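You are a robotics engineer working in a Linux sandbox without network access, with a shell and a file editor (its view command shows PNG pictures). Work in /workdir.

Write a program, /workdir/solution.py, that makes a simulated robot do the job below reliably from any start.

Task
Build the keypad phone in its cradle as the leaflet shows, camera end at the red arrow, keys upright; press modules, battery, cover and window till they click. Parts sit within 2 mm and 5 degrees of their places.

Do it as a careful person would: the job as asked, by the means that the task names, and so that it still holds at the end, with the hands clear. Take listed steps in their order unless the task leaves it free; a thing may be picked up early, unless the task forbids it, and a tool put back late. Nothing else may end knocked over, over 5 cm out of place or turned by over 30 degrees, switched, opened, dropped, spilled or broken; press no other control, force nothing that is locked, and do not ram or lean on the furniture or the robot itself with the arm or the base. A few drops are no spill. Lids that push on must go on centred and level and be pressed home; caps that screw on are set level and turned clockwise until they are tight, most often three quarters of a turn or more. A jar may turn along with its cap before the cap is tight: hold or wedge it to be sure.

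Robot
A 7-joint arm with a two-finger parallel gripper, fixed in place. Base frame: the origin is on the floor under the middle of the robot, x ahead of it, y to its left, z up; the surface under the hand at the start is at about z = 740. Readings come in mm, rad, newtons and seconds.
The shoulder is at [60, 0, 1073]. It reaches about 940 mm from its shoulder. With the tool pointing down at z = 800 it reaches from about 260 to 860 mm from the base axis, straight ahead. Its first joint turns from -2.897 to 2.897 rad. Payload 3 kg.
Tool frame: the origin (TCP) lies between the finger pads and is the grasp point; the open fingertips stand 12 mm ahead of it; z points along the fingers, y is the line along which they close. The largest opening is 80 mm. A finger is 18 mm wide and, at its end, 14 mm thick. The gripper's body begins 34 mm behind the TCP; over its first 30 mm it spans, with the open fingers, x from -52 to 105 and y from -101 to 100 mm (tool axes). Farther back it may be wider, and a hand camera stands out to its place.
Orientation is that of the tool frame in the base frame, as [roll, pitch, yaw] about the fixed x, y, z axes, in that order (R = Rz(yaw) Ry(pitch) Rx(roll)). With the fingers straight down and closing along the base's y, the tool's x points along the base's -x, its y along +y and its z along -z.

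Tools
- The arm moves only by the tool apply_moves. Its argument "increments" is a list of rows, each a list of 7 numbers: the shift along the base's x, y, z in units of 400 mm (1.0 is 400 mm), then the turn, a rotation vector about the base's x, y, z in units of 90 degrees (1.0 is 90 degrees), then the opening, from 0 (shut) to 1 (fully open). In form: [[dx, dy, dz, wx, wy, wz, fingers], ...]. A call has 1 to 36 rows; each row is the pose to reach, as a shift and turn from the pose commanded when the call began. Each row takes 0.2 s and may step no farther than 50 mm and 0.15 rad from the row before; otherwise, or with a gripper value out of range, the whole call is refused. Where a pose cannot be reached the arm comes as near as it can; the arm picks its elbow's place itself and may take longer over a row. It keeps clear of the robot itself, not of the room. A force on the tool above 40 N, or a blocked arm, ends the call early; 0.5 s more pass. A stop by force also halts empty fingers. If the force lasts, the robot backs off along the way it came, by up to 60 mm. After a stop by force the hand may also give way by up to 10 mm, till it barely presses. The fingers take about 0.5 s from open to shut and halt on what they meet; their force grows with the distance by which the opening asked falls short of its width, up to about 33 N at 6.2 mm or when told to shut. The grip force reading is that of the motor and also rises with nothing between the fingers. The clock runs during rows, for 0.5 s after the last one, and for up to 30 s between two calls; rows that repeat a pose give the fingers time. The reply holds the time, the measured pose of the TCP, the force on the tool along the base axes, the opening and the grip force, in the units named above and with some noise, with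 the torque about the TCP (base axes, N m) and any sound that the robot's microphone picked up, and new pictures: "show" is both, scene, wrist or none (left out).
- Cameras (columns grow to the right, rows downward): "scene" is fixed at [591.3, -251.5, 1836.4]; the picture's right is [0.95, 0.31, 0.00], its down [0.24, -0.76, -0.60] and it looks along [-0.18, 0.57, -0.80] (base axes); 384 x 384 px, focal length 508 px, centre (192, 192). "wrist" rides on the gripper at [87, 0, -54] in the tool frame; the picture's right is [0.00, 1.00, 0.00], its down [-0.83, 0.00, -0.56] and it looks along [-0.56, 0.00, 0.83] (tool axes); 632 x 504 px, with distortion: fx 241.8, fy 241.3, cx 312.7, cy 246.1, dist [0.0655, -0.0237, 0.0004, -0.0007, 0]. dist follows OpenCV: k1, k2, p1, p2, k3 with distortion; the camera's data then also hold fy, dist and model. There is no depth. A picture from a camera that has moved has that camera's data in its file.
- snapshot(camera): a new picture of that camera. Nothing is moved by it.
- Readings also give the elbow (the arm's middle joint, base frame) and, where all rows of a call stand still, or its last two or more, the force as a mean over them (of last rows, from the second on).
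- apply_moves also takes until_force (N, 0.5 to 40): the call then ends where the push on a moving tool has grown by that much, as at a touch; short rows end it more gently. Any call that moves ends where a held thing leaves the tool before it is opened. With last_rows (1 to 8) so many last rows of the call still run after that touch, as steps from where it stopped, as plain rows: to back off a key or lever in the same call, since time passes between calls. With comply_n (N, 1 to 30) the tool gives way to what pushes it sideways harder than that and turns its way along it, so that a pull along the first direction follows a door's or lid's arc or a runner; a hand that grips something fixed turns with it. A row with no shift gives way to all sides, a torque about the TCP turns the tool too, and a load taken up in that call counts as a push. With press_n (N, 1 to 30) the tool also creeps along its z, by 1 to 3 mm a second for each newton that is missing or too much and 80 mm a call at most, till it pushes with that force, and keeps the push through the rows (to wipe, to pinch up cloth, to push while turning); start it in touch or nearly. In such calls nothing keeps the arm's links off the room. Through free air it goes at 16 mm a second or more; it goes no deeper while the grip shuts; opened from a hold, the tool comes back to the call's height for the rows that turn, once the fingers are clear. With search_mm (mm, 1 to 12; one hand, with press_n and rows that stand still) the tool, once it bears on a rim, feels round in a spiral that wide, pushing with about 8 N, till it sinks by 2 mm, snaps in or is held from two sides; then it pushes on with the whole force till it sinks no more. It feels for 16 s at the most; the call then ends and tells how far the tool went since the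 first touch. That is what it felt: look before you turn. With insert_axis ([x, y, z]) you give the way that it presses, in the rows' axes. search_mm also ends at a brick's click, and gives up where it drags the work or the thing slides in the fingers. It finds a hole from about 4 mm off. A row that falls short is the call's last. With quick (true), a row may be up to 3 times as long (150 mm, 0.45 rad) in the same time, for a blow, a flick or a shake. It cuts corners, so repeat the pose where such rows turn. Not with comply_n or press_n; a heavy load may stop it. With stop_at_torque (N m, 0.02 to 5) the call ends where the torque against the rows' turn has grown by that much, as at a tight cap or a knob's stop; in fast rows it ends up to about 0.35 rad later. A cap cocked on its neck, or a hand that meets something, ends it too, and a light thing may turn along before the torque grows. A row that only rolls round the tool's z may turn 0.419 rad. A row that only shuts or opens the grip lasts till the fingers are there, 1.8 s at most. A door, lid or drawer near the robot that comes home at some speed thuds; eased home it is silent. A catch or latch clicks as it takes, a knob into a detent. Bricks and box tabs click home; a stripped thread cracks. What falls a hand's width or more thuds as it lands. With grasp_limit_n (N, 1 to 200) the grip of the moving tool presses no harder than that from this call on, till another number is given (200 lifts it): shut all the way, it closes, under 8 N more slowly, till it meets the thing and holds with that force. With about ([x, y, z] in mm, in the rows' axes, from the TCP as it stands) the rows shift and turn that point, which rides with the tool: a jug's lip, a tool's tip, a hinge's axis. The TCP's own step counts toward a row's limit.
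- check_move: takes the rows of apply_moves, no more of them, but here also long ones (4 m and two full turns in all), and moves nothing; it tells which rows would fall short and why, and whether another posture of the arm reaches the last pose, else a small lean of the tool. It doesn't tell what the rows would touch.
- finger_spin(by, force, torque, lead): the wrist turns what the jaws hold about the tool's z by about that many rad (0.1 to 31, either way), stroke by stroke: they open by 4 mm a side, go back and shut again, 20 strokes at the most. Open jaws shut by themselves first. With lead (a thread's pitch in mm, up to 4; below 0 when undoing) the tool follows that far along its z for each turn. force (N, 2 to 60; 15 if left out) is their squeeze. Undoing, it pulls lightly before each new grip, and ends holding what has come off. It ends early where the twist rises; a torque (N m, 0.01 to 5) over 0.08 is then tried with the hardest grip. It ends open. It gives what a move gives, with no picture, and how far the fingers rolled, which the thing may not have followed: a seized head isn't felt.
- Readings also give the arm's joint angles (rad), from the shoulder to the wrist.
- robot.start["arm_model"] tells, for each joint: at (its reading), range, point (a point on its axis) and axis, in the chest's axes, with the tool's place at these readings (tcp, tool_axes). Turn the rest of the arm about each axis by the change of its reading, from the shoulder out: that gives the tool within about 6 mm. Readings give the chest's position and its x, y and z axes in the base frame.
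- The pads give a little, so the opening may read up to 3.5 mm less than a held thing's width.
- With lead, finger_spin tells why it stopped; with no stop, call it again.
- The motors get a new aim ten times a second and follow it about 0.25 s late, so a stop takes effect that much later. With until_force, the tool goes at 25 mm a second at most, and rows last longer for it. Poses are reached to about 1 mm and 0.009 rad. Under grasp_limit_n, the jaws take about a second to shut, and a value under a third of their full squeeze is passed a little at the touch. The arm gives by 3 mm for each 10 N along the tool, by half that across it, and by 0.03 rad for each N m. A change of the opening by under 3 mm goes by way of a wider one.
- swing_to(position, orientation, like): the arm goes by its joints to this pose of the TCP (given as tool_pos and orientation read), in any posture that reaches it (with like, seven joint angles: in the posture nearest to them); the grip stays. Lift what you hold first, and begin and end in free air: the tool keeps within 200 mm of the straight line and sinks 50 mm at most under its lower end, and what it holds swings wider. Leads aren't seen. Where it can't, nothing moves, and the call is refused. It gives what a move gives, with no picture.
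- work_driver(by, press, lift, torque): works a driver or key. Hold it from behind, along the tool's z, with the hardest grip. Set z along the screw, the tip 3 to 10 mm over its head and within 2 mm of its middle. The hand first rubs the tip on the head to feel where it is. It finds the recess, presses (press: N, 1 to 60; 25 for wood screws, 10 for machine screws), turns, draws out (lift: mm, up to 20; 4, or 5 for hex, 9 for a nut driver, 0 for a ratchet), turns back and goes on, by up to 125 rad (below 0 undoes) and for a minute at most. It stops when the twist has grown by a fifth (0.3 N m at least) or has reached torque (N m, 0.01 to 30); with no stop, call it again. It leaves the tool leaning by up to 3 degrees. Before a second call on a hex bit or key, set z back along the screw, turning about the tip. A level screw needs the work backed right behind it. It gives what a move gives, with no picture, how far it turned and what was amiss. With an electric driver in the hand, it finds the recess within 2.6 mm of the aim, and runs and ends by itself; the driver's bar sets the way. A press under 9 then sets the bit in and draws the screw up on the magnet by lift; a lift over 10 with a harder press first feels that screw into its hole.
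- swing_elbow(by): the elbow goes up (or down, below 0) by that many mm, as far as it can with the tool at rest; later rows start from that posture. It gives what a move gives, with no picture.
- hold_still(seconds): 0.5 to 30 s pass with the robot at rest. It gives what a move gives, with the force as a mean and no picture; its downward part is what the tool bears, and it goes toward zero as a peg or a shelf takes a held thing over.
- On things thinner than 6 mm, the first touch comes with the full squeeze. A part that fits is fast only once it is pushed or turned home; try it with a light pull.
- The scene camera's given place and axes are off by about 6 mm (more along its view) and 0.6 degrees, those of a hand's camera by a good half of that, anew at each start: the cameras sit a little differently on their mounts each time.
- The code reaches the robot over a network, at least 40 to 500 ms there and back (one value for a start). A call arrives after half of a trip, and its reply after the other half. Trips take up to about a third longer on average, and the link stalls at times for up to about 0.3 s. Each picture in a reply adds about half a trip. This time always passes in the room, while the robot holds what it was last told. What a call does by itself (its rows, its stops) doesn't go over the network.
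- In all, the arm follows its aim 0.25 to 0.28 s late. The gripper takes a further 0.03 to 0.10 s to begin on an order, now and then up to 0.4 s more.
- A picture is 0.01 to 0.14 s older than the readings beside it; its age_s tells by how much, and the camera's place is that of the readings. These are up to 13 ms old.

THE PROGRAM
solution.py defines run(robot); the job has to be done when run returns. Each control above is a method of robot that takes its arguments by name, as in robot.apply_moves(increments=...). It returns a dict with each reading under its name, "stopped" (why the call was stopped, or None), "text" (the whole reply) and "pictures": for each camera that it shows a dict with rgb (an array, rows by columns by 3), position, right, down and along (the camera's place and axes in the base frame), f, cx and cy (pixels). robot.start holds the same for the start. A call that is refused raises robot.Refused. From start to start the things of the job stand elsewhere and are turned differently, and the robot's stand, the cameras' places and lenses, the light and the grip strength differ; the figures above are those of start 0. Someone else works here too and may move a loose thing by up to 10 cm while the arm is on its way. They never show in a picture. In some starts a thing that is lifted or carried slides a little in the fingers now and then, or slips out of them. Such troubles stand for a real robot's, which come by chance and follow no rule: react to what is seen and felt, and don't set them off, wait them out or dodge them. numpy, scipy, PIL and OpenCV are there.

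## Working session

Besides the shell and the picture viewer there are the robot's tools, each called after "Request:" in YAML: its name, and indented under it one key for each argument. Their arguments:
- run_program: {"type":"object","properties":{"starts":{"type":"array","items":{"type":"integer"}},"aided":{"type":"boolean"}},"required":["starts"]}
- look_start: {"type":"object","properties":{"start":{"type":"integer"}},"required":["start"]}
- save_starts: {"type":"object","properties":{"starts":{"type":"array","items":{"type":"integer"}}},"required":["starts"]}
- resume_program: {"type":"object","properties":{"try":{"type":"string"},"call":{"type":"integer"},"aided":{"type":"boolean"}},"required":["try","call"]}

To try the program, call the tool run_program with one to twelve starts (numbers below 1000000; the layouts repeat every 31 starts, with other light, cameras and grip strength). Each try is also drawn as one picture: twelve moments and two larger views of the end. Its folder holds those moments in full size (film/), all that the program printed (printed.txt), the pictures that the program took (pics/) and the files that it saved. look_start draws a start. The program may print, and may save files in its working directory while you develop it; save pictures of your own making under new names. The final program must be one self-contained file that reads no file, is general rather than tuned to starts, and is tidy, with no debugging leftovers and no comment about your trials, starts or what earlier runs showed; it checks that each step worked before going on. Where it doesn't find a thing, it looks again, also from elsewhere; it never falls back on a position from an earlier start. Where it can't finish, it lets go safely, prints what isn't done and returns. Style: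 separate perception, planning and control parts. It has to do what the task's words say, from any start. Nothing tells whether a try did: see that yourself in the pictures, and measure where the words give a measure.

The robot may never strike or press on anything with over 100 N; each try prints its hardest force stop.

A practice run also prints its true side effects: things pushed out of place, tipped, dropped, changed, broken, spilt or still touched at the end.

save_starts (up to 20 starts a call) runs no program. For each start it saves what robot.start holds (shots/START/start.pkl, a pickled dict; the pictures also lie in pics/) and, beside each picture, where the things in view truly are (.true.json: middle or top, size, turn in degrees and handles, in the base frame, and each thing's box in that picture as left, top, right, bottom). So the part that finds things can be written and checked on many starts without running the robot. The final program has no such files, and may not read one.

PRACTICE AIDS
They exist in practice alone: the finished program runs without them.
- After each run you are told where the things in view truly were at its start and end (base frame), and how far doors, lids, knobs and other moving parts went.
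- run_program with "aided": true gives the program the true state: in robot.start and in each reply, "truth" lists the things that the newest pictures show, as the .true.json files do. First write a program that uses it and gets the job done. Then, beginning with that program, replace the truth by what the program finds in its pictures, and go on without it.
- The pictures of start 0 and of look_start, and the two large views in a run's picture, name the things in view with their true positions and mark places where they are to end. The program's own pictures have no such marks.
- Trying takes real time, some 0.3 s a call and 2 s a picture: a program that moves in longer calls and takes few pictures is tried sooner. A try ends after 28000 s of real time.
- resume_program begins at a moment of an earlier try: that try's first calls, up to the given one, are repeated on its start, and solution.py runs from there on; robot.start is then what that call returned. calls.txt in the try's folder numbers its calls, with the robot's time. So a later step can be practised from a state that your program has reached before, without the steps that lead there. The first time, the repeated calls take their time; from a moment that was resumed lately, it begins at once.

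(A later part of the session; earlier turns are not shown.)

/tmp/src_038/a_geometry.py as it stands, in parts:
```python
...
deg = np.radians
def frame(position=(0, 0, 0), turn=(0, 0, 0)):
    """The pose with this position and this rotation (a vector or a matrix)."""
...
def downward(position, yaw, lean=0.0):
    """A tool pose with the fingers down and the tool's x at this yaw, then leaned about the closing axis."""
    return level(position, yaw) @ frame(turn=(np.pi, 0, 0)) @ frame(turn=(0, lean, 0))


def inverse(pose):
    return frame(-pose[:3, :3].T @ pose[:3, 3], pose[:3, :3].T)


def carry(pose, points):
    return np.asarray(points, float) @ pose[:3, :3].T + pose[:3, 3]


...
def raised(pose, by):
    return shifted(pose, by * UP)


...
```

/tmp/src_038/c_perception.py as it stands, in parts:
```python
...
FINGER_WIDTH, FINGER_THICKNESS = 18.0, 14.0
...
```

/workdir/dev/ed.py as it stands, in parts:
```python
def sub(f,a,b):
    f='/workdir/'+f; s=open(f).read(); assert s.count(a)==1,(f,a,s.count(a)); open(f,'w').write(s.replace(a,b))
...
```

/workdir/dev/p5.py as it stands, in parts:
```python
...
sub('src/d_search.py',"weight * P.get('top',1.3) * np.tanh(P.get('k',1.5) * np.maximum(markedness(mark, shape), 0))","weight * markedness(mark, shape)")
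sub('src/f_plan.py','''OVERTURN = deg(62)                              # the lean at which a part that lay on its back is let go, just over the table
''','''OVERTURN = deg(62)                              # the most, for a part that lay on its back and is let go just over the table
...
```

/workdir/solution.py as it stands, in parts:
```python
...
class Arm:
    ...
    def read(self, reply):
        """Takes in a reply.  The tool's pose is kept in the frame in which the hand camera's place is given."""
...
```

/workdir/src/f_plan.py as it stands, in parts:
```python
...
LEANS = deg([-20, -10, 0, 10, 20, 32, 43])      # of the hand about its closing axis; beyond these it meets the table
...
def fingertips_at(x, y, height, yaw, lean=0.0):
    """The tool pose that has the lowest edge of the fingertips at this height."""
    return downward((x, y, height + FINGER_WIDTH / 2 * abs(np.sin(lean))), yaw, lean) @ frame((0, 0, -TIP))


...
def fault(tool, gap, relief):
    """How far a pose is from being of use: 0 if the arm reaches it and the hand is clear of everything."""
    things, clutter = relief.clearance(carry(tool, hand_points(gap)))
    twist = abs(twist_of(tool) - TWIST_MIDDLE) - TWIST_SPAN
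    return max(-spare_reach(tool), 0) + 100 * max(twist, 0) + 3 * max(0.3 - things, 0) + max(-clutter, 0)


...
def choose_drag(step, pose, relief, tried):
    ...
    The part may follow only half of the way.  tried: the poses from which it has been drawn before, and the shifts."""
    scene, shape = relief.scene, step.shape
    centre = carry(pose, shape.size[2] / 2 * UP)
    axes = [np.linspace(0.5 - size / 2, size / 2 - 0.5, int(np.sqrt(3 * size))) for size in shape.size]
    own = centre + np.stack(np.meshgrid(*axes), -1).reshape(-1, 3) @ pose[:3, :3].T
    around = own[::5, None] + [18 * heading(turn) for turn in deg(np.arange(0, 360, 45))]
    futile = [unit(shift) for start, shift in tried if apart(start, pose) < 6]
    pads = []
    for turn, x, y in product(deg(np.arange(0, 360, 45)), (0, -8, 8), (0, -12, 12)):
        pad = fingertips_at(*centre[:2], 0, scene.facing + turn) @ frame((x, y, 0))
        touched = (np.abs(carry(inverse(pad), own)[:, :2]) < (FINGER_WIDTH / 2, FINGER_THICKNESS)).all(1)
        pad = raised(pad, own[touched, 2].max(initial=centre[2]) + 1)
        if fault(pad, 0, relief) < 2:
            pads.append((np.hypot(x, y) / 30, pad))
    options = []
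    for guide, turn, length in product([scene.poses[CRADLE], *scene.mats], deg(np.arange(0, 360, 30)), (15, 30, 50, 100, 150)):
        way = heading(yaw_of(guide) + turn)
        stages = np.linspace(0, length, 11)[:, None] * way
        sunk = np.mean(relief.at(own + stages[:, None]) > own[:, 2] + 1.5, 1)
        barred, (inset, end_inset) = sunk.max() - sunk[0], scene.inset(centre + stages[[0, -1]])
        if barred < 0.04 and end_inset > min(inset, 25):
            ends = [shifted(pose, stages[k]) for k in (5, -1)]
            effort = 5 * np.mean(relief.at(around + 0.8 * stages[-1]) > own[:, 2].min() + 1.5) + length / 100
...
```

```bash
cd /workdir; cat src/e_scene.py; cat build.sh stress.sh; cat dev/stress.py; cat dev/resume.py; cat dev/trace.py
```

```text
def light_tint(view):
    """The colour of the light, from the palest bright things in the picture."""
    pixels = view.rgb[:320:2, ::2].reshape(-1, 3).astype(float)
    pixels = pixels[(pixels[:, 1] > 0.75 * view.white) & (pixels.max(1) < 250)]
    warmth = pixels[:, 0] / (pixels[:, 2] + 1)
    pale = pixels[warmth <= np.percentile(warmth, 30)]
    return np.median(pale / pale.mean(1)[:, None], 0)


def find_cradle(view, table):
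    """The cradle's pose, with y towards its red arrow, or None."""
    for body in candidates(view, CRADLE, np.r_[view.camera[:2, 3], table], 330, LYING, count=4):
        arrow = right_way_round([view], CRADLE, body.pose)
        if body.rating > 0.6 and abs(arrow) > 0.45:
            return body.pose @ level((0, 0, 0), np.pi * (arrow < 0))
    return None


def covers(shape, pose, points, margin=0.0):
    return (np.abs(carry(inverse(pose), points)[..., :2]) < shape.size[:2] / 2 + margin).all(-1)


def overlap(shape, pose, other, other_pose):
    """Whether the middle of either of two things lies within the outline of the other."""
    return covers(shape, pose, other_pose[:3, 3], 2) or covers(other, other_pose, pose[:3, 3], 2)


def turned_like(shape, pose, model):
    """Of the poses in which a symmetric shape looks the same, that which is turned most like the model."""
    step = 2 * np.pi / shape.symmetry
    return pose @ level((0, 0, 0), step * np.round(wrap(yaw_of(model) - yaw_of(pose)) / step))


def corners_of(shape, pose):
    return box_corners(shape.box(pose))[::2]


def measure(shape, pose, views, blockers=(), shift=(4, 4, 0), spread=LOOSE):
    """The body near this pose that best explains the edges in the views."""
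    body = vote(Body(shape, pose, spread), views, shift, min(0.2, 6 / max(shape.size)), blockers)
    return fit([body], views, (2, 1.5, 1.5), blockers)[0]


def recognise(shape, pose, view, relief, blockers):
    """The part in a close view, if it clearly lies flat where it was last known to; else None."""
    ground = relief.under(shape, pose)
    if tilt_of(pose) > 0.15 or abs(pose[2, 3] - ground) > 3:
        return None
    body = measure(shape, flattened(pose, ground), [view], blockers, spread=FLAT)
    sure = body.match > 0.75 and (not shape.legend or right_way_round([view], shape, body.pose) > 0.4)
    return body if sure else None


ROLLS = deg([(0, 0, 0), (90, 0, 0), (180, 0, 0), (-90, 0, 0)])
UPENDINGS = deg([(0, 90, 0), (0, -90, 0), (0, 0, 90)])


def tumbled(shape, poses, views, relief):
    """The body that best explains the views if a small part lies at about one of the poses, on any of its faces."""
    pivot, spread = shape.size[2] / 2 * UP, np.array([1.5, 1.5, 4, 0.3, 0.2, 0.15])
    rough, fine = (solidity(views, shape, poses[0][:3, 3], width, relief) for width in (1.5, 0.7))

    def best(rate, poses, turns, *how):
        return max((climb(rate, pose @ frame(pivot, turn) @ frame(-pivot), pivot, *how) for pose in poses for turn in turns),
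                   key=lambda found: found[0])

    _, pose = best(rough, poses, ROLLS[1:], spread, 4, 48)
    _, pose = best(fine, [pose], [*ROLLS, *UPENDINGS], spread / 2, 4, 64)
    leaning, pose = best(fine, [pose], ROLLS, spread / 3, 5, 64)
    rating, flat = best(fine, [squared_up(pose, pivot)], ROLLS, (0.7, 0.7, 1.5, 1e-6, 1e-6, 0.05), 5, 64)
    body = Body(shape, flat if rating > 0.85 * leaning else pose, STEADY)
    body.rating = max(rating, leaning) + 0.1
    return body


def examine(shape, poses, views, relief):
    """The part as it may lie at a place, however it has fallen, from close views of that place from several sides."""
    centre = np.r_[poses[0][:2, 3], max(np.median(relief.beneath(shape, poses[0])), relief.scene.table + 8)]
    closer = [pose for _, pose in sorted(guesses(views[0], shape, centre, 18), key=lambda guess: -guess[0])]
    body = pinpoint(shape, poses + closer, views)
    if shape.legend:
        way = right_way_round(views, shape, body.pose)
        body.pose, body.match = body.pose @ level((0, 0, 0), np.pi * (way < 0)), body.match * min(0.5 + 1.5 * abs(way), 1)
    elif body.match < 0.8 and not shape.small:
        body = pinpoint(shape, [body.pose, body.pose @ level((0, 0, 0), np.pi)], views)
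    body.rating = body.match
    if shape.small and body.match < 0.8 and len(views) > 2:
        other = tumbled(shape, poses[:2] + closer[:5], views, relief)
        borne = box_corners(shape.box(other.pose))[:, 2].min() > relief.beneath(shape, other.pose).min() - 3.6
        if borne and other.rating > body.rating:
            return other
    return body


def find_mats(points, pale, cell):
    """The two places in a raster where a parts board best covers what is pale (1) and has wood (-1) around it."""
    mats, (u, v) = [], np.moveaxis(grid_points(np.eye(4), 200, 200, 1 / cell)[..., :2], -1, 0)
    for _ in range(2):
        scores = []
        for yaw in deg(np.arange(-90, 90, 3)):
            c, s = np.cos(yaw), np.sin(yaw)
            beyond = np.maximum(np.abs(c * u + s * v) - MAT.size[0] / 2, np.abs(c * v - s * u) - MAT.size[1] / 2)
            score = slide(pale, np.float32(np.select([beyond < 0, beyond < 12], [1, -1])))
            scores.append((score.max(), yaw, np.unravel_index(score.argmax(), score.shape)))
        _, yaw, best = max(scores)
        mats.append(level(points[best], bearing(points[0, 1] - points[0, 0]) + yaw))
        pale = np.where(covers(MAT, mats[-1], points), np.float32(-1), pale)
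    return mats


class Scene:
    """What is known of the table: the poses of the cradle and the parts, and what else stands there."""

    FIELD = (560, 400)      # half the width and depth of the area around the cradle that is mapped
    CELL = 5.0              # of the rasters of the ground
    STAND = 14.0            # the height of the little stands on which parts are laid out

    def __init__(self, cradle):
        self.poses = {CRADLE: cradle}
        self.mats, self.stands = [], []
        self.wood = self.depth = self.clutter = None

    @property
    def table(self):
        return self.poses[CRADLE][2, 3]

    @property
    def facing(self):
        """The direction of the red arrow."""
        return yaw_of(self.poses[CRADLE]) + np.pi / 2

    def spot(self, across, ahead):
        return carry(self.poses[CRADLE], (across, ahead, 0))

    def boxes(self, without=()):
        return [box for shape, pose in self.poses.items() if shape not in without for box in shape.boxes(pose)]

    def taken(self, shape, pose):
        """Whether something else is known to be at the place where the shape seems to be."""
        return self.depth[self.cells(pose[:3, 3], self.CELL)] > 40 or any(
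            overlap(shape, pose, other, there) for other, there in self.poses.items() if other is not shape)

    def inset(self, points):
        """How far each point lies inside the area that the parts boards span, which is sure to be on the table."""
        hull = cv2.convexHull(np.float32(np.vstack([corners_of(MAT, mat)[:, :2] for mat in self.mats])))
        return np.array([cv2.pointPolygonTest(hull, point[:2].tolist(), True) for point in points])

    def raster(self):
        """The points of the field, and how far each lies to the right of and behind the cradle."""
        flat = grid_points(np.eye(4), *self.FIELD, 1 / self.CELL)
        return carry(self.poses[CRADLE], flat), flat[..., 0], flat[..., 1]

    def cells(self, points, cell):
        """Row and column of the points in a raster of the field."""
        flat = carry(inverse(self.poses[CRADLE]), points)[..., :2] + self.FIELD
        return tuple(np.clip(flat[..., k] / cell + 0.5, 0, 2 * self.FIELD[k] / cell).astype(int) for k in (1, 0))

    def map_ground(self, views):
        """Notes where the bare wood shows, and where the parts boards lie."""
        points, _, behind = self.raster()
        looks, seen = map(np.array, zip(*(top_view(view, points, 1 / self.CELL) for view in views)))
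        hues = np.moveaxis(looks[:, 1:], 1, -1)
        wood_hue = np.median(hues[seen & (hues[..., 0] > 0.3)], 0)
        self.wood = (seen & (np.linalg.norm(hues - wood_hue, axis=-1) < 0.5 * wood_hue[0])).any(0)
        self.mats = find_mats(points, np.float32(np.where(self.wood, -1, seen.any(0) & (behind < 160))), self.CELL)
        self.map_clutter()

    def map_clutter(self):
        """Takes all that is neither bare nor known for something that rises from the table: steeply, except
        for the leaflet, which leans back behind the cradle."""
        points, beside, behind = self.raster()
        free = self.wood | (behind < -150)
        for shape, pose in [*self.poses.items(), *((MAT, mat) for mat in self.mats)]:
            free |= covers(shape, pose, points, 12)
        labels = cv2.connectedComponents(cv2.morphologyEx(np.uint8(free), cv2.MORPH_CLOSE, np.ones((5, 5))))[1]
        blocked = labels != labels[self.cells(self.spot(0, 0), self.CELL)]
        self.depth = cv2.distanceTransform(np.uint8(blocked), cv2.DIST_L2, 5) * self.CELL
        leaning = 1.4 * self.CELL * np.cumsum(blocked & (behind > 0), 0) * blocked
        heights = np.where((np.abs(beside) < 300) & (behind > 0), leaning, 4 * self.depth)
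        self.clutter = np.minimum(cv2.dilate(np.float32(heights), np.ones((3, 7))), 300)

    def identify(self, shapes, sights):
        """Looks for the shapes in the sights (view, middle, radius) and notes where they are, the surest first."""
        found, sure = [], set()
        for view, middle, radius in sights:
            for shape in (shape for shape in shapes if shape not in sure):
                low = shape in (SHELL, COVER)
                bodies = candidates(view, shape, np.r_[middle[:2], self.table + (4 if low else self.STAND)],
                                    radius, LOOSE if low else LYING, count=3)
                found += bodies
                sure |= {shape for body in bodies if body.rating > 0.72}
            if len(sure) == len(shapes):
                break
        noted = []
        for alone, body in product((True, False), sorted(found, key=lambda body: -body.rating)):
            if body.shape not in self.poses and (
                    body.rating > 0.4 and not self.taken(body.shape, body.pose) if alone else body.rating > 0.65):
                body.pose = self.poses[body.shape] = turned_like(body.shape, body.pose, self.poses[CRADLE])
                noted.append(body)
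        return noted

    def calibrate(self, parts, far_views, near_views):
        """Fits the camera's seat together with all things, and notes the stands on which the parts lie."""
        bodies = [Body(shape, flattened(pose, self.table), FLAT)
                  for shape, pose in [(CRADLE, self.poses[CRADLE]), *((MAT, mat) for mat in self.mats)]]
        for part in parts:
            standing = part.shape not in (SHELL, COVER) and part.pose[2, 3] > self.table + self.STAND / 4
            bodies.append(Body(part.shape, flattened(part.pose, self.table + self.STAND), (10, 10, 1, 0.002, 0.002, 0.3))
                          if standing else Body(part.shape, part.pose, LOOSE))
        fit(bodies, far_views, (5, 3, 2), calibrate=True)
        covering = [body.shape.box(body.pose) for body in bodies if body.shape in (SHELL, COVER)]
        for view in near_views:
            view.blockers += covering
        fit(bodies, far_views + near_views, (5, 3, 2, 1.5), calibrate=True)
        self.mats = [body.pose for body in bodies if body.shape is MAT]
        for body in bodies:
            if body.shape is not MAT:
                self.poses[body.shape] = body.pose
            self.note_stand(body.shape, body.pose)
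        self.map_clutter()

    def note_stand(self, shape, pose):
        """A part that lies level at the height of a stand shows that there is one."""
        if abs(pose[2, 3] - self.table - self.STAND) < 2.5 and tilt_of(pose) < 0.07:
            half = 0.4 * shape.size[:2]
            self.stands.append(Box(flattened(pose, self.table), (*-half, 0), (*half, self.STAND)))

    def note(self, shape, pose):
        """Notes where a part has been found again; one that is all but level is taken to lie flat on what is under it."""
        if tilt_of(pose) < (0.14 if shape.small else 0.035):
            if Relief(self).under(shape, pose) < pose[2, 3] - 4:
                self.note_stand(shape, flattened(pose, pose[2, 3]))
            ground = Relief(self).under(shape, pose)
            pose = flattened(pose, ground if abs(pose[2, 3] - ground) < 1.5 else pose[2, 3])
        self.poses[shape] = pose


class Relief:
    """The height of the known things at each place on the table."""

    def __init__(self, scene, without=()):
        self.scene = scene
        self.heights = np.full(2 * np.array(scene.FIELD[::-1]) + 1, scene.table, np.float32)
        boxes = [MAT.box(mat) for mat in scene.mats] + scene.stands + scene.boxes(without)
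        for corners in sorted(map(box_corners, boxes), key=lambda corners: corners[:, 2].max()):
            hull = cv2.convexHull(np.column_stack(scene.cells(corners, 1)[::-1]).astype(np.int32))
            cv2.fillConvexPoly(self.heights, hull, float(corners[:, 2].max()))

    def at(self, points):
        return self.heights[self.scene.cells(points, 1)]

    def beneath(self, shape, pose):
        return self.at(grid_points(pose, *(shape.size[:2] / 2 - 2), 0.5))

    def under(self, shape, pose):
        """The height of what would bear the shape."""
        return float(self.beneath(shape, pose).max())

    def clearance(self, points):
        """By how much the points pass over the known things, and over the clutter."""
        clutter = self.scene.table + self.scene.clutter[self.scene.cells(points, self.scene.CELL)]
        return (points[..., 2] - self.at(points)).min(), (points[..., 2] - clutter).min()
cd /workdir; cat src/*.py dev/debug.py dev/trace.py > solution.py; cd /tmp && python -c "
import sys; sys.path.insert(0,'/workdir'); sys.dont_write_bytecode=True; import solution"
cd /workdir; sh build.sh; echo "DROP_RATE,TUMBLE_RATE=$1,$2" >> solution.py; cat dev/stress.py >> solution.py

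# development only: makes the first carry of a part end with an opened hand, to exercise the recovery
def _run(r):
    rng=np.random.default_rng(int(r.start['pictures']['scene']['rgb'].sum()))
    A=Assembler(r); arm=A.arm; dropped=set(); move=Arm.move; bring=Assembler.bring
    chosen={s.shape for s in STEPS if rng.random()<DROP_RATE}; times=Counter({sh:1 for sh in chosen}); times.update(globals().get('TIMES',{})); chosen=set(times)
    if 'KEEP' in globals(): STEPS[:]=[s for s in STEPS if s.shape in KEEP]; A.unheard=0
    def bad_bring(s,target,look=False):
        sh=s.hold.shape
        if look and sh in chosen and times[sh]>0:
            times[sh]-=1; s.attempts[sh]=1; travel=Assembler.travel
            def bad_travel(s,target,opening=None,look=False):
                Assembler.travel=travel; hold=s.hold
                points=np.vstack([hand_points(round(arm.gap)),grid_points(hold.pose,*(sh.size[:2]/2+4),.25).reshape(-1,3)])
                poses=route(arm.aim,target,points,6,Relief(s.scene,[sh]))
                rows=interpolate([arm.aim,poses[0],poses[0],*poses[3:-1:3],poses[-1],poses[-1],target],25,.13)[:33]
                k=rng.integers(3,max(len(rows)-1,4)); rows=rows[:k+3]; inc=arm.rows_to(rows); arm.opening=arm.gap+8
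                for row in inc[k:]: row[6]=min(arm.opening/80,1)
                arm.read(r.apply_moves(increments=inc)); arm.aim=arm.tool; say('0/0 STRESS',sh.name,k,len(rows)); return False
            Assembler.travel=bad_travel
        return bring(s,target,look)
    Assembler.bring=bad_bring
    cg=choose_grip; sd=setting_down; tumble={s.shape for s in STEPS if s.shape.small and rng.random()<TUMBLE_RATE}; chosen-=tumble; now=[]
    def bad_grip(st,pose,goal,relief,misses):
        if st.shape not in tumble: return cg(st,pose,goal,relief,misses)
        tumble.discard(st.shape); now.append(1); say('0/0 STRESS tumble',st.shape.name)
        G=[Grip(fingertips_at(0,0,1,y,deg(-20)),st.shape.size[0],3,0) for y in (ACROSS,ACROSS+np.pi)]
        return min(G,key=lambda g:grip_cost(g,pose,relief,[])),False
    def bad_setting(shape,held,gap):
        if not now or not A.hold: return sd(shape,held,gap)
        now.clear(); tool=downward((0,0,0),0,deg(70)); return raised(inverse(level((0,0,carry(tool,hand_points(gap))[:,2].min()),yaw_of(tool@held)))@tool,25)
    globals().update(choose_grip=bad_grip,setting_down=bad_setting)
    lp=Assembler.likely_places
    def near_only(s,st,last):
        global SURVEY,FARTHER
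        keep_=SURVEY,FARTHER; SURVEY,FARTHER=[],[]
        g=lp(s,st,last); first=next(g,None); SURVEY,FARTHER=keep_
        if first is not None: yield first
        yield from g
        t=SPY.T.get([k for k,x in NAMES.items() if x is st.shape][0])
        if t:
            say('0/0 NOTFOUND',st.shape.name,tr(st.shape)); yield [level((*t['centre'][:2],s.scene.table+9),deg(t['yaw']))]
    Assembler.likely_places=near_only
    att=Assembler.attempt
    def capped(s,st):
        ok=att(s,st)
        if st.shape not in s.done and (not ok or s.attempts[st.shape]>=10):
            say('0/0 attempt',st.shape.name,'False t=%d'%SPY.time)
            if not st.shape.small: return False
            s.done.add(st.shape); s.unheard+=1; s.misses=[]; st.shape.lost=True
            t=SPY.T[[k for k,x in NAMES.items() if x is st.shape][0]]; p=level((*t['centre'][:2],t['foot_top_z'][1]-5),deg(t['yaw']))
            if covers(CRADLE,s.scene.poses[CRADLE],p[:3,3]): return False
            s.scene.stands.append(st.shape.box(p)); STEPS.remove(st); s.done.remove(st.shape); s.unheard-=1; s.scene.poses.pop(st.shape,None)
        return True
    Assembler.attempt=capped
    A.build(); A.withdraw(); left=[s.shape.name for s in A.steps_left()]; print('Not done: '+', '.join(left) if left else 'The phone is assembled.')

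# development only: goes on from a saved state
def _run(r):
    st=pickle.load(open('/workdir/runs/%s/state%d.pkl'%RESUME[:2],'rb')); BY={s.name:s for s in [CRADLE,*NAMES.values()]}
    A=Assembler(r); A.arm.mount.error,A.arm.mount.tint=st['error'],st['tint']
    S=A.scene=Scene(st['poses']['cradle']); S.poses={BY[n]:p for n,p in st['poses'].items()}; S.mats=st['mats']; S.stands=[Box(*b) for b in st['stands']]; S.wood=st['wood']; S.map_clutter()
    A.done={s.shape for s in STEPS[:RESUME[2]]}; A.unheard=A.clicks_missing(); sh=STEPS[RESUME[2]].shape
    S.poses[sh]=level((*RESUME[3],S.table),0); A.astray.add(sh); del STEPS[RESUME[2]+1+RESUME[4]:]
    A.survey=lambda:True; A.arm.look(); A.phone_views=[A.look_from(close_view(S.spot(0,0)+20*UP,S.facing,Relief(S)))]
    A.build(); A.withdraw(); left=[s.shape.name for s in A.steps_left()]; print('Not done: '+', '.join(left) if left else 'Done.')
LOG=open('log.txt','w')
def say(*a): print(*a,file=LOG,flush=True)
def tr(sh):
    t=SPY.T.get([k for k,s in NAMES.items() if s is sh][0]); return 'T%s y%s t%s z%s'%(t['centre'][:2],t['yaw'],t['tilt'],t['foot_top_z']) if t else ''
def ps(p): return '(%.1f %.1f %.1f y%.1f t%.1f)'%(*p[:3,3],np.degrees(yaw_of(p)),np.degrees(tilt_of(p)))
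def spy(owner,name,text):
    f=getattr(owner,name) if owner else globals()[name]
    def g(*a,**k):
        r=f(*a,**k)
        try: t=text(r,*a,**k)
        except Exception as e: t='trace error %r'%e
        if t: say('%d/%d %s %s'%(SPY.n,SPY.pics,name,t))
        return r
    setattr(owner,name,g) if owner else globals().__setitem__(name,g)
def keep(s,tag):
    pickle.dump(dict(error=s.arm.mount.error,tint=s.arm.mount.tint,poses={k.name:v for k,v in s.scene.poses.items()},mats=s.scene.mats,stands=[tuple(b) for b in s.scene.stands],wood=s.scene.wood,T=SPY.T),open('state%d.pkl'%SPY.n,'wb')); return tag
def gs(g): return 'at(%.0f %.0f %.1f) yaw%.0f lean%.0f room%.1f'%(*g.pose[:2,3],g.pose[2,3]-TIP,np.degrees(yaw_of(g.pose)),180-np.degrees(tilt_of(g.pose)),g.room)
spy(Assembler,'survey',lambda r,s:keep(s,'%s table %.2f %s'%(six(offset(s.arm.mount.error,np.eye(4))),s.scene.table,ps(s.scene.poses[CRADLE]))))
spy(Scene,'identify',lambda r,s,*a:' '.join('%s %.2f %s'%(b.shape.name[-6:],b.rating,ps(b.pose) if len(r)==1 else '') for b in r) or 'none')
spy(None,'recognise',lambda r,sh,p,*a:'%s %s -> %s %s'%(sh.name,ps(p),'%s m%.2f'%(ps(r.pose),r.match) if r else None,tr(sh)))
spy(None,'examine',lambda r,sh,p,v,*a:'%s %s %dv -> %s m%.2f r%.2f %s'%(sh.name,ps(p[0]),len(v),ps(r.pose),r.match,r.rating,tr(sh)))
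spy(Assembler,'track_down',lambda r,s,st,l:keep(s,'%s'%(ps(s.scene.poses[st.shape]) if r else None)))
spy(Assembler,'push_home',lambda r,s,st,rub:'%s rub=%s'%(st.shape.name,rub))
spy(None,'choose_grip',lambda r,st,p,g,rel,m:'%s %s w%.0f cost%.1f fault%.1f'%(gs(r[0]),r[1],r[0].width,r[0].cost,fault(p@r[0].pose,r[0].width+2*r[0].room,rel)))
spy(None,'choose_drag',lambda r,sh,p,*a:'%s %s %s'%(ps(p),ps(r[0]),r[1]) if r[0] is not None else 'None')
spy(Assembler,'drag',lambda r,s,sh:'%s tool %s'%(r,ps(s.arm.tool)))
spy(None,'choose_spot',lambda r,*a:ps(r) if r is not None else 'None')
spy(Arm,'reach_down',lambda r,s,t:'%s %s f%.1f'%(r,six(offset(s.tool,t)),s.force[2]) if not r or s.force[2]>1.5 else '')
def gr(r,s,sh,g,v):
    t='%s %s gap%.1f'%(r,ps(s.scene.poses[sh]),s.arm.gap)
    if r:
        p=s.arm.tool@s.hold.pose; b=fit([Body(sh,p,(1,1,.1,.02,.02,.05))],[s.arm.view],(3,2,1.5))[0]; m=fit([Body(sh,p,[1e-4]*6)],[s.arm.view],(1.5,))[0].match
        t+=' m%.2f %s free m%.2f %s'%(m,six(offset(g.pose@s.hold.pose,np.eye(4))),b.match,six(offset(b.pose,p)))
    return t
spy(Assembler,'grasp',gr)
spy(Assembler,'bring',lambda r,s,*a,**k:'' if r else 'FAILED hold=%s tool %s'%(bool(s.hold),ps(s.arm.tool)))
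spy(None,'slid_pose',lambda r,sh,h,a,b:'%.2f %s'%(np.linalg.norm(corners_of(sh,r)-corners_of(sh,h),axis=1).max(),six(offset(r,h))))
_fb=Assembler.find_base
def fb(s,shape,views):
    p=s.scene.poses[shape]; b=_fb(s,shape,views); o=offset(b.pose,p)
    if s.hold or np.hypot(*o[:2])>.3 or b.match<.6: say('   base %s m%.2f moved %.2f %.2f %.1f'%(shape.name[-5:],b.match,o[0],o[1],o[5]*1e3))
    return b
Assembler.find_base=fb
spy(Arm,'settle',lambda r,s,t,*a:'' if r else 'FAILED %s'%six(offset(s.tool,t)))
spy(Arm,'bear_down',lambda r,s,f,low:'%s f%.1f/%.0f z%+.2f side %.1f %.1f'%('SNAP' if r else '',s.force[2],f,s.tool[2,3]-low,*s.force[:2]))
spy(Arm,'wiggle',lambda r,s,*a:'f%.1f'%s.force[2])
spy(Assembler,'inspect',lambda r,s,st:'%s m%.2f lift%.2f %s'%(six(offset(r[0].pose,s.seat(st))),r[0].match,lift_of(st.shape,r[0].pose,s.seat(st)),tr(st.shape)))
_is=is_seated
def is_seated(b,seat):
    r=_is(b,seat)
    if not r: say('   not seated',b.shape.name,six(offset(b.pose,seat)),'m%.2f lift%.2f'%(b.match,lift_of(b.shape,b.pose,seat)))
    return r
spy(Assembler,'attempt',lambda r,s,st:keep(s,'%s %s t=%.0f cpu=%.0f\n'%(st.shape.name,st.shape in s.done,SPY.time,time.process_time())) if st.shape in s.done or not r or s.attempts[st.shape]>=24 else 'again')
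_run=run
def run(r):
    global SPY
    SPY=Spy(r); SPY.say=say
    try: _run(SPY)
    except Exception:
        import traceback; say(traceback.format_exc()); print(traceback.format_exc()[-300:])
```

```bash
cd /workdir; rm -rf /tmp/src_039; cp -r src /tmp/src_039; cat dev/ed.py; cat dev/v5.py; cat dev/lib.py | head -40; cat dev/debug.py; ls runs | tail -25
```

```text
def sub(f,a,b):
    f='/workdir/'+f; s=open(f).read(); assert s.count(a)==1,(f,a,s.count(a)); open(f,'w').write(s.replace(a,b))
def between(f,a,b,new):
    f='/workdir/'+f; s=open(f).read(); i=s.index(a); j=s.index(b,i+1) if b else len(s); open(f,'w').write(s[:i]+new+s[j:])
from lib import *
import time
st=state('039_start82',12); S=scene_of(st); R=Relief(S,[SHELL]); p=S.poses[SHELL]
t=time.time(); pad,sh=choose_drag(STEPS[0],p,R,[]); print(ps(pad),sh@S.poses[CRADLE][:3,:3],time.time()-t)
import glob,sys,pickle
sys.path.insert(0,'/workdir/dev')
for f in sorted(glob.glob('/workdir/src/[a-z]_*.py')): exec(compile(open(f).read(),f,'exec'))
import vis
from vis import save,grid,load
np.set_printoptions(precision=2,suppress=True,linewidth=160)
NAMES={'back shell':SHELL,'main board':BOARD,'number keypad':NUMBER_KEYS,'call keypad':CALL_KEYS,'charging port':PORT,'flat battery':BATTERY,'vibration motor':MOTOR,'loudspeaker':SPEAKER,'square camera':CAMERA,'display':DISPLAY,'earpiece':EARPIECE,'front cover':COVER,'screen window':WINDOW}
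def true_pose(t): return level([*t['centre'][:2],t['foot_top_z'][0]+(0 if t['tilt']==0 else 3)],deg(t['yaw']))
def overlay(view,bodies,zoom=4,pad=12,size=None,reach=1.5,blockers=()):
    px=np.vstack([view.project(box_corners(b.shape.box(b.pose))) for b in bodies])
    lo=np.maximum(px.min(0)-pad,0).astype(int); hi=np.minimum(px.max(0)+pad,(632,504)).astype(int)
    if (hi-lo).min()<4: return np.zeros((10,10,3),np.uint8)
    if size: zoom=size/max(hi-lo)
    im=cv2.resize(view.rgb[lo[1]:hi[1],lo[0]:hi[0]],None,fx=zoom,fy=zoom,interpolation=cv2.INTER_CUBIC)
    for b in bodies:
        e=find_edges(view,b,reach,blockers)
        if not e.expected: continue
        err,_,w=edge_errors(view,b,e)
        for q,er,wt in zip(view.project(w),err,e.weight):
            c=(255,0,255) if wt==0 else (0,255,255) if abs(er)<0.7 else (255,0,0)
            cv2.circle(im,tuple(((q-lo+0.5)*zoom-0.5).round().astype(int).tolist()),1,c,-1)
    return im
def flat(view,pose,z,w,h,s):
    u=(np.arange(int(w*s))-(int(w*s)-1)/2)/s; v=-(np.arange(int(h*s))-(int(h*s)-1)/2)/s
    P=carry(pose,np.stack(np.broadcast_arrays(u[None,:],v[:,None],z),-1))
    q=view.project(P).astype(np.float32)
    return cv2.remap(view.rgb,q[...,0],q[...,1],cv2.INTER_CUBIC)
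import json,os
def state(run,n=None):
    fs=sorted(glob.glob(f'/workdir/runs/{run}/state*.pkl'),key=lambda f:int(f.split('state')[-1][:-4] or 0))
    return pickle.load(open(fs[-1] if n is None else f'/workdir/runs/{run}/state{n}.pkl','rb'))
def pic(run,n,mount=None,gap=80):
    p=json.load(open(f'/workdir/runs/{run}/pics/{n:03d}_wrist.json')); p['rgb']=cv2.imread(f'/workdir/runs/{run}/pics/{n:03d}_wrist.png')[...,::-1].copy()
    for k in ('position','right','down','along','dist'): p[k]=np.array(p[k])
    return View(p,gap,mount or Mount())
def mount_of(st):
    m=Mount(); m.error,m.tint=st['error'],st['tint']; return m
def six(v): return '[%.2f %.2f %.2f | %.1f %.1f %.1f]'%tuple(np.array(v)*[1,1,1,1e3,1e3,1e3])
BY={s.name:s for s in [CRADLE,*NAMES.values()]}
def scene_of(st):


import pickle, time
np.set_printoptions(precision=2,suppress=True,linewidth=160)
NAMES={'back shell':SHELL,'main board':BOARD,'number keypad':NUMBER_KEYS,'call keypad':CALL_KEYS,'charging port':PORT,'flat battery':BATTERY,'vibration motor':MOTOR,'loudspeaker':SPEAKER,'square camera':CAMERA,'display':DISPLAY,'earpiece':EARPIECE,'front cover':COVER,'screen window':WINDOW}
def true_pose(t): return level([*t['centre'][:2],t['foot_top_z'][0]+(0 if t['tilt']==0 else 3)],deg(t['yaw']))
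def six(v): return '[%.2f %.2f %.2f | %.1f %.1f %.1f]'%tuple(np.array(v)*[1,1,1,1e3,1e3,1e3])
class Spy:
    def __init__(s,robot): s.r=robot; s.start=robot.start; s.n=0; s.T={}; s.all={}; s.note(robot.start); s.Refused=robot.Refused; s.pics=0; s.say=print
    def note(s,r):
        s.time=r.get('time_s',0)
        for t in r.get('truth') or []: s.T[t['name']]=t; s.all[t['name'],tuple(t['centre'])]=t
    def __getattr__(s,name):
        f=getattr(s.r,name)
        def call(**k):
            r=f(**k); s.n+=1; s.note(r); s.pics+=len(r.get('pictures') or {})
            if name!='check_move':
                extra=[l for l in r['text'].split('\n') if not any(l.startswith(p) for p in ('time_s','tool_pos','orientation','contact_force','moment','finger_gap','gripper_force','joint','elbow','chest','mean force'))]
                extra=[l for l in extra if l.strip() and 'picture' not in l.lower()[:12] and '.png' not in l and not l.startswith('stops so far')]
                if extra: s.say('   #%d'%s.n,' / '.join(extra)[:200])
            return r
        return call
032_start3
032_start4
032_start5
032_start6
032_start7
033_start11
033_start4
033_start5
033_start7
034_start4
035_start5
036_start11
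037_start5
038_start80
038_start81
038_start82
038_start83
038_start84
038_start85
038_start86
038_start87
038_start88
038_start89
039_start82
039_start83
```

```bash
cd /workdir/dev; export OMP_NUM_THREADS=1 OPENBLAS_NUM_THREADS=1
python - <<'E'
from ed import *
sub('src/f_plan.py','''    for turn, x, y in product(deg(np.arange(0, 360, 45)), (0, -8, 8), (0, -12, 12)):
        pad = fingertips_at(*centre[:2], 0, scene.facing + turn) @ frame((x, y, 0))
        touched = (np.abs(carry(inverse(pad), own)[:, :2]) < (FINGER_WIDTH / 2, FINGER_THICKNESS)).all(1)
        pad = raised(pad, own[touched, 2].max(initial=centre[2]) + 1)
        if fault(pad, 0, relief) < 2:
            pads.append((np.hypot(x, y) / 30, pad))
''','''    for turn, x, y, lean in product(deg(np.arange(0, 360, 45)), (0, -8, 8), (0, -12, 12), LEANS[:3]):
        upright = downward(centre, scene.facing + turn) @ frame((x, y, 0))
        touched = (np.abs(carry(inverse(upright), own)[:, :2]) < (FINGER_WIDTH / 2, FINGER_THICKNESS)).all(1)
        pad = fingertips_at(*upright[:2, 3], own[touched, 2].max(initial=centre[2]) + 1, scene.facing + turn, lean)
        if fault(pad, 0, relief) < 2:
            pads.append((np.hypot(x, y) / 30 + 8 * abs(lean), pad))
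''')
E
python v5.py; (timeout 100 python mc.py 0 60 > /tmp/mc0.txt &  timeout 100 python mc.py 10000 60 > /tmp/mc1.txt; wait); cat /tmp/mc0.txt /tmp/mc1.txt | cut -c1-220
```

```text
(465.7 602.4 766.6 y-134.9 t180.0) [ -0. -50.   0.] 0.21264266967773438
99 (58, '024_start5', 'main board', ['(-313 92 y-5 f75)'], 'no drag', -97)
1 (106, '025_start8', 'screen window', ['(213 160 y22 f59)', '(187 159 y22 f0)'])
99 (290, '021_start30', 'back shell', ['(-365 56 y-80 f87)'], 'no drag', -123)
1 (322, '020_start18', 'main board', ['(-301 91 y-1 f27)', '(-301 -7 y-1 f0)'])
1 (393, '026_start67', 'back shell', ['(-116 92 y112 f17)', '(-116 54 y112 f0)'])
99 (396, '026_start61', 'back shell', ['(-345 67 y-32 f56)'], 'no drag', -121)
Counter({0: 405, 99: 3, 1: 3}) 74
1 (10024, '024_start1', 'back shell', ['(-156 110 y114 f21)', '(-156 82 y114 f0)'])
1 (10123, '022_start50', 'main board', ['(-290 53 y-14 f32)', '(-296 16 y-14 f0)'])
1 (10156, '022_start35', 'back shell', ['(-399 47 y103 f25)', '(-390 -68 y103 f0)'])
1 (10281, '026_start61', 'camera', ['(-276 -9 y8 f7)', '(-277 -35 y8 f0)'])
1 (10303, '024_start4', 'back shell', ['(-390 38 y-37 f19)', '(-375 6 y-37 f0)'])
1 (10413, '022_start35', 'back shell', ['(-394 27 y120 f56)', '(-388 -43 y120 f0)'])
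Counter({0: 430, 1: 6}) 74
```

```bash
cd /workdir; sh build.sh; echo "MOST_ATTEMPTS=7" >> solution.py
```

```text
(no output)
```

Request:
run_program:
  starts: [82]
  aided: true

```text
start 82: the program ran to its end; ended at 735 s after 389 calls; force stops 0; side effects: none; picture: runs/040_start82/film.png
truly, at the start (base frame, mm): back shell middle [465.0, 602.0, 751.0], turned 45.0 degrees; main board middle [333.0, 630.0, 756.0], turned -41.0 degrees; number keypad middle [481.0, 255.0, 758.0], turned -40.0 degrees; call keypad middle [553.0, 194.0, 758.0], turned -40.0 degrees; charging port middle [233.0, 464.0, 756.0], turned -41.0 degrees; flat battery middle [309.0, 437.0, 757.0], turned -41.0 degrees; vibration motor middle [181.0, 510.0, 756.0], turned -41.0 degrees; loudspeaker middle [273.0, 509.0, 756.0], turned -41.0 degrees; square camera middle [220.0, 555.0, 756.0], turned -41.0 degrees; display middle [593.0, 265.0, 757.0], turned -40.0 degrees; earpiece middle [643.0, 223.0, 757.0], turned -40.0 degrees; front cover middle [590.0, 385.0, 750.0], turned -40.0 degrees; screen window middle [673.0, 329.0, 755.0], turned -40.0 degrees; parts board middle [593.0, 285.0, 747.0], turned -40.0 degrees; parts board middle [315.0, 545.0, 747.0], turned -41.0 degrees; leaflet middle [682.0, 593.0, 873.0], turned -43.0 degrees
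truly, at the end (base frame, mm): back shell middle [487.0, 417.0, 758.0], turned -45.0 degrees; number keypad middle [463.0, 394.0, 766.0], turned -46.0 degrees; call keypad middle [485.0, 416.0, 766.0], turned -46.0 degrees; display middle [508.0, 437.0, 764.0], turned -46.0 degrees; front cover middle [487.0, 417.0, 766.0], turned -45.0 degrees; screen window middle [507.0, 437.0, 770.0], turned -45.0 degrees; parts board middle [593.0, 285.0, 747.0], turned -40.0 degrees; parts board middle [315.0, 545.0, 747.0], turned -41.0 degrees; leaflet middle [682.0, 593.0, 873.0], turned -43.0 degrees
The phone is assembled.
```

```bash
cd /workdir; ls runs | tail -3; head -30 runs/040_start82/log.txt | cut -c1-220; grep -c . runs/040_start82/log.txt
```

```text
039_start82
039_start83
040_start82
   #10 stopped in row 12: the force on the tool changed by as much as was asked; the commanded pose now lies on the row's line, as far along as the tool got
12/8 identify keypad 0.93   shell 0.92   board 0.92   cover 0.90  g port 0.88  window 0.86  peaker 0.86  attery 0.83  keypad 0.78  camera 0.75  isplay 0.73   motor 0.73  rpiece 0.68 
12/8 survey [3.57 3.29 5.29 | 2.5 -2.7 -0.6] table 739.85 (487.8 418.0 739.8 y-44.9 t0.0)
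13/9 recognise back shell (465.7 602.5 744.6 y45.3 t0.1) -> (465.5 602.7 744.8 y45.3 t0.0) m0.96 T[465.0, 602.0] y45.0 t0 z[745.0, 758.0]
13/9 choose_grip at(0 53 3.4) yaw-90 lean32 room3.0 False w56 cost3.5 fault16.2
13/9 choose_drag (465.5 602.7 744.8 y45.3 t0.0) (465.5 602.7 766.8 y-134.9 t180.0) [-35.31 -35.4    0.  ]
   #15 stopped in row 8: the force on the tool changed by as much as was asked; the commanded pose now lies on the row's line, as far along as the tool got
17/9 drag True tool (429.9 566.6 779.0 y-134.8 t179.7)
17/9 attempt again
19/11 identify none
24/16 examine back shell (443.5 580.6 748.8 y50.0 t0.0) 4v -> (441.8 579.0 744.7 y45.7 t0.2) m0.94 r0.94 T[442.0, 578.0] y46.0 t0 z[745.0, 758.0]
24/16 track_down (441.8 579.0 744.8 y45.7 t0.0)
24/16 choose_grip at(0 -0 4.5) yaw-90 lean0 room3.0 True w56 cost0.0 fault0.0
28/18 grasp True (441.8 579.0 744.8 y45.7 t0.0) gap55.1 m0.92 [-0.19 0.32 0.03 | 0.4 0.0 -0.6] free m0.93 [0.00 -0.06 -0.04 | -0.5 5.0 0.9]
29/19 slid_pose 0.00 [0.00 0.00 0.00 | 0.0 0.0 -0.0]
   base radle m0.96 moved 0.03 0.12 -1.1
46/19 bear_down  f5.1/3 z+1.34 side -0.7 -0.6
51/21 inspect [-0.09 0.14 -0.15 | 3.9 -1.6 -2.3] m0.99 lift0.14 T[488.0, 418.0] y-45.0 t0 z[752.0, 765.0]
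51/21 attempt back shell True t=132 cpu=15

52/22 recognise camera (220.3 555.8 753.6 y-39.3 t0.0) -> (220.5 556.1 753.8 y-41.3 t0.0) m0.87 T[220.0, 555.0] y-41.0 t0 z[754.0, 759.0]
52/22 choose_grip at(0 -8 3.0) yaw-90 lean0 room3.0 True w12 cost0.0 fault0.0
57/24 grasp True (220.5 556.1 753.8 y-41.3 t0.0) gap11.0 m0.72 [-0.14 -0.38 0.20 | -2.1 0.0 0.0] free m0.72 [-0.01 -0.08 -0.00 | -1.8 0.3 -0.0]
58/25 slid_pose 0.00 [0.00 0.00 0.00 | -0.0 0.0 0.0]
   base shell m0.97 moved -0.00 0.12 0.3
   #63 heard: snap
63/25 bear_down SNAP f-0.1/3 z+1.83 side 0.1 0.1
67/27 inspect [0.09 0.01 0.31 | 3.3 -17.0 -8.6] m1.00 lift0.44 T[523.0, 452.0] y-45.0 t0 z[754.0, 759.0]
67/27 attempt camera True t=163 cpu=16

156
```

View /workdir/runs/040_start82/film.png

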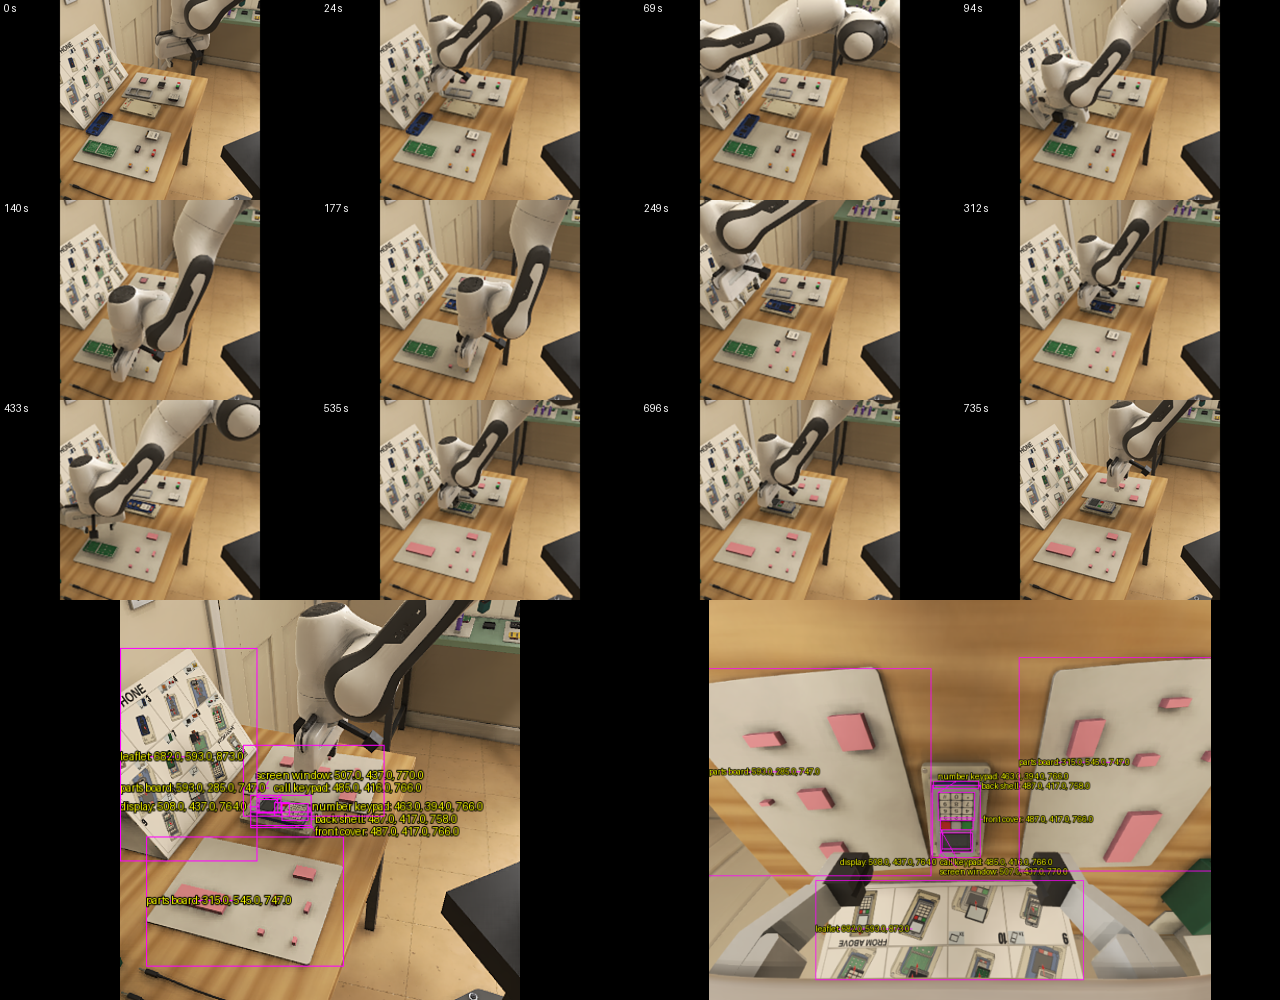

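```bash
cd /workdir; cat src/*.py > solution.py; rm -rf /tmp/src_041; cp -r src /tmp/src_041; python -m pyflakes solution.py 2>&1 | head; awk 'length>130{print FILENAME": "FNR": "length}' solution.py; grep -n -i -E "open\(|pickle|truth|debug|start [0-9]|trial|TODO" solution.py; python - <<'E'
import ast,re
s=open('/workdir/solution.py').read(); t=ast.parse(s)
names=set()
for n in ast.walk(t):
    if isinstance(n,(ast.FunctionDef,ast.ClassDef)): names.add(n.name)
for n in t.body:
    if isinstance(n,ast.Assign):
        for x in ast.walk(n):
            if isinstance(x,ast.Name) and isinstance(x.ctx,ast.Store): names.add(x.id)
print([n for n in names if len(re.findall(r'\b'+n+r'\b',s))<2])
E
grep -n "print(" solution.py
```

```text
python3.13: No module named pyflakes
[]
1999:        print("A move was refused:", refusal)
2002:    print("Not done: " + ", ".join(left) if left else "The phone is assembled.")
```

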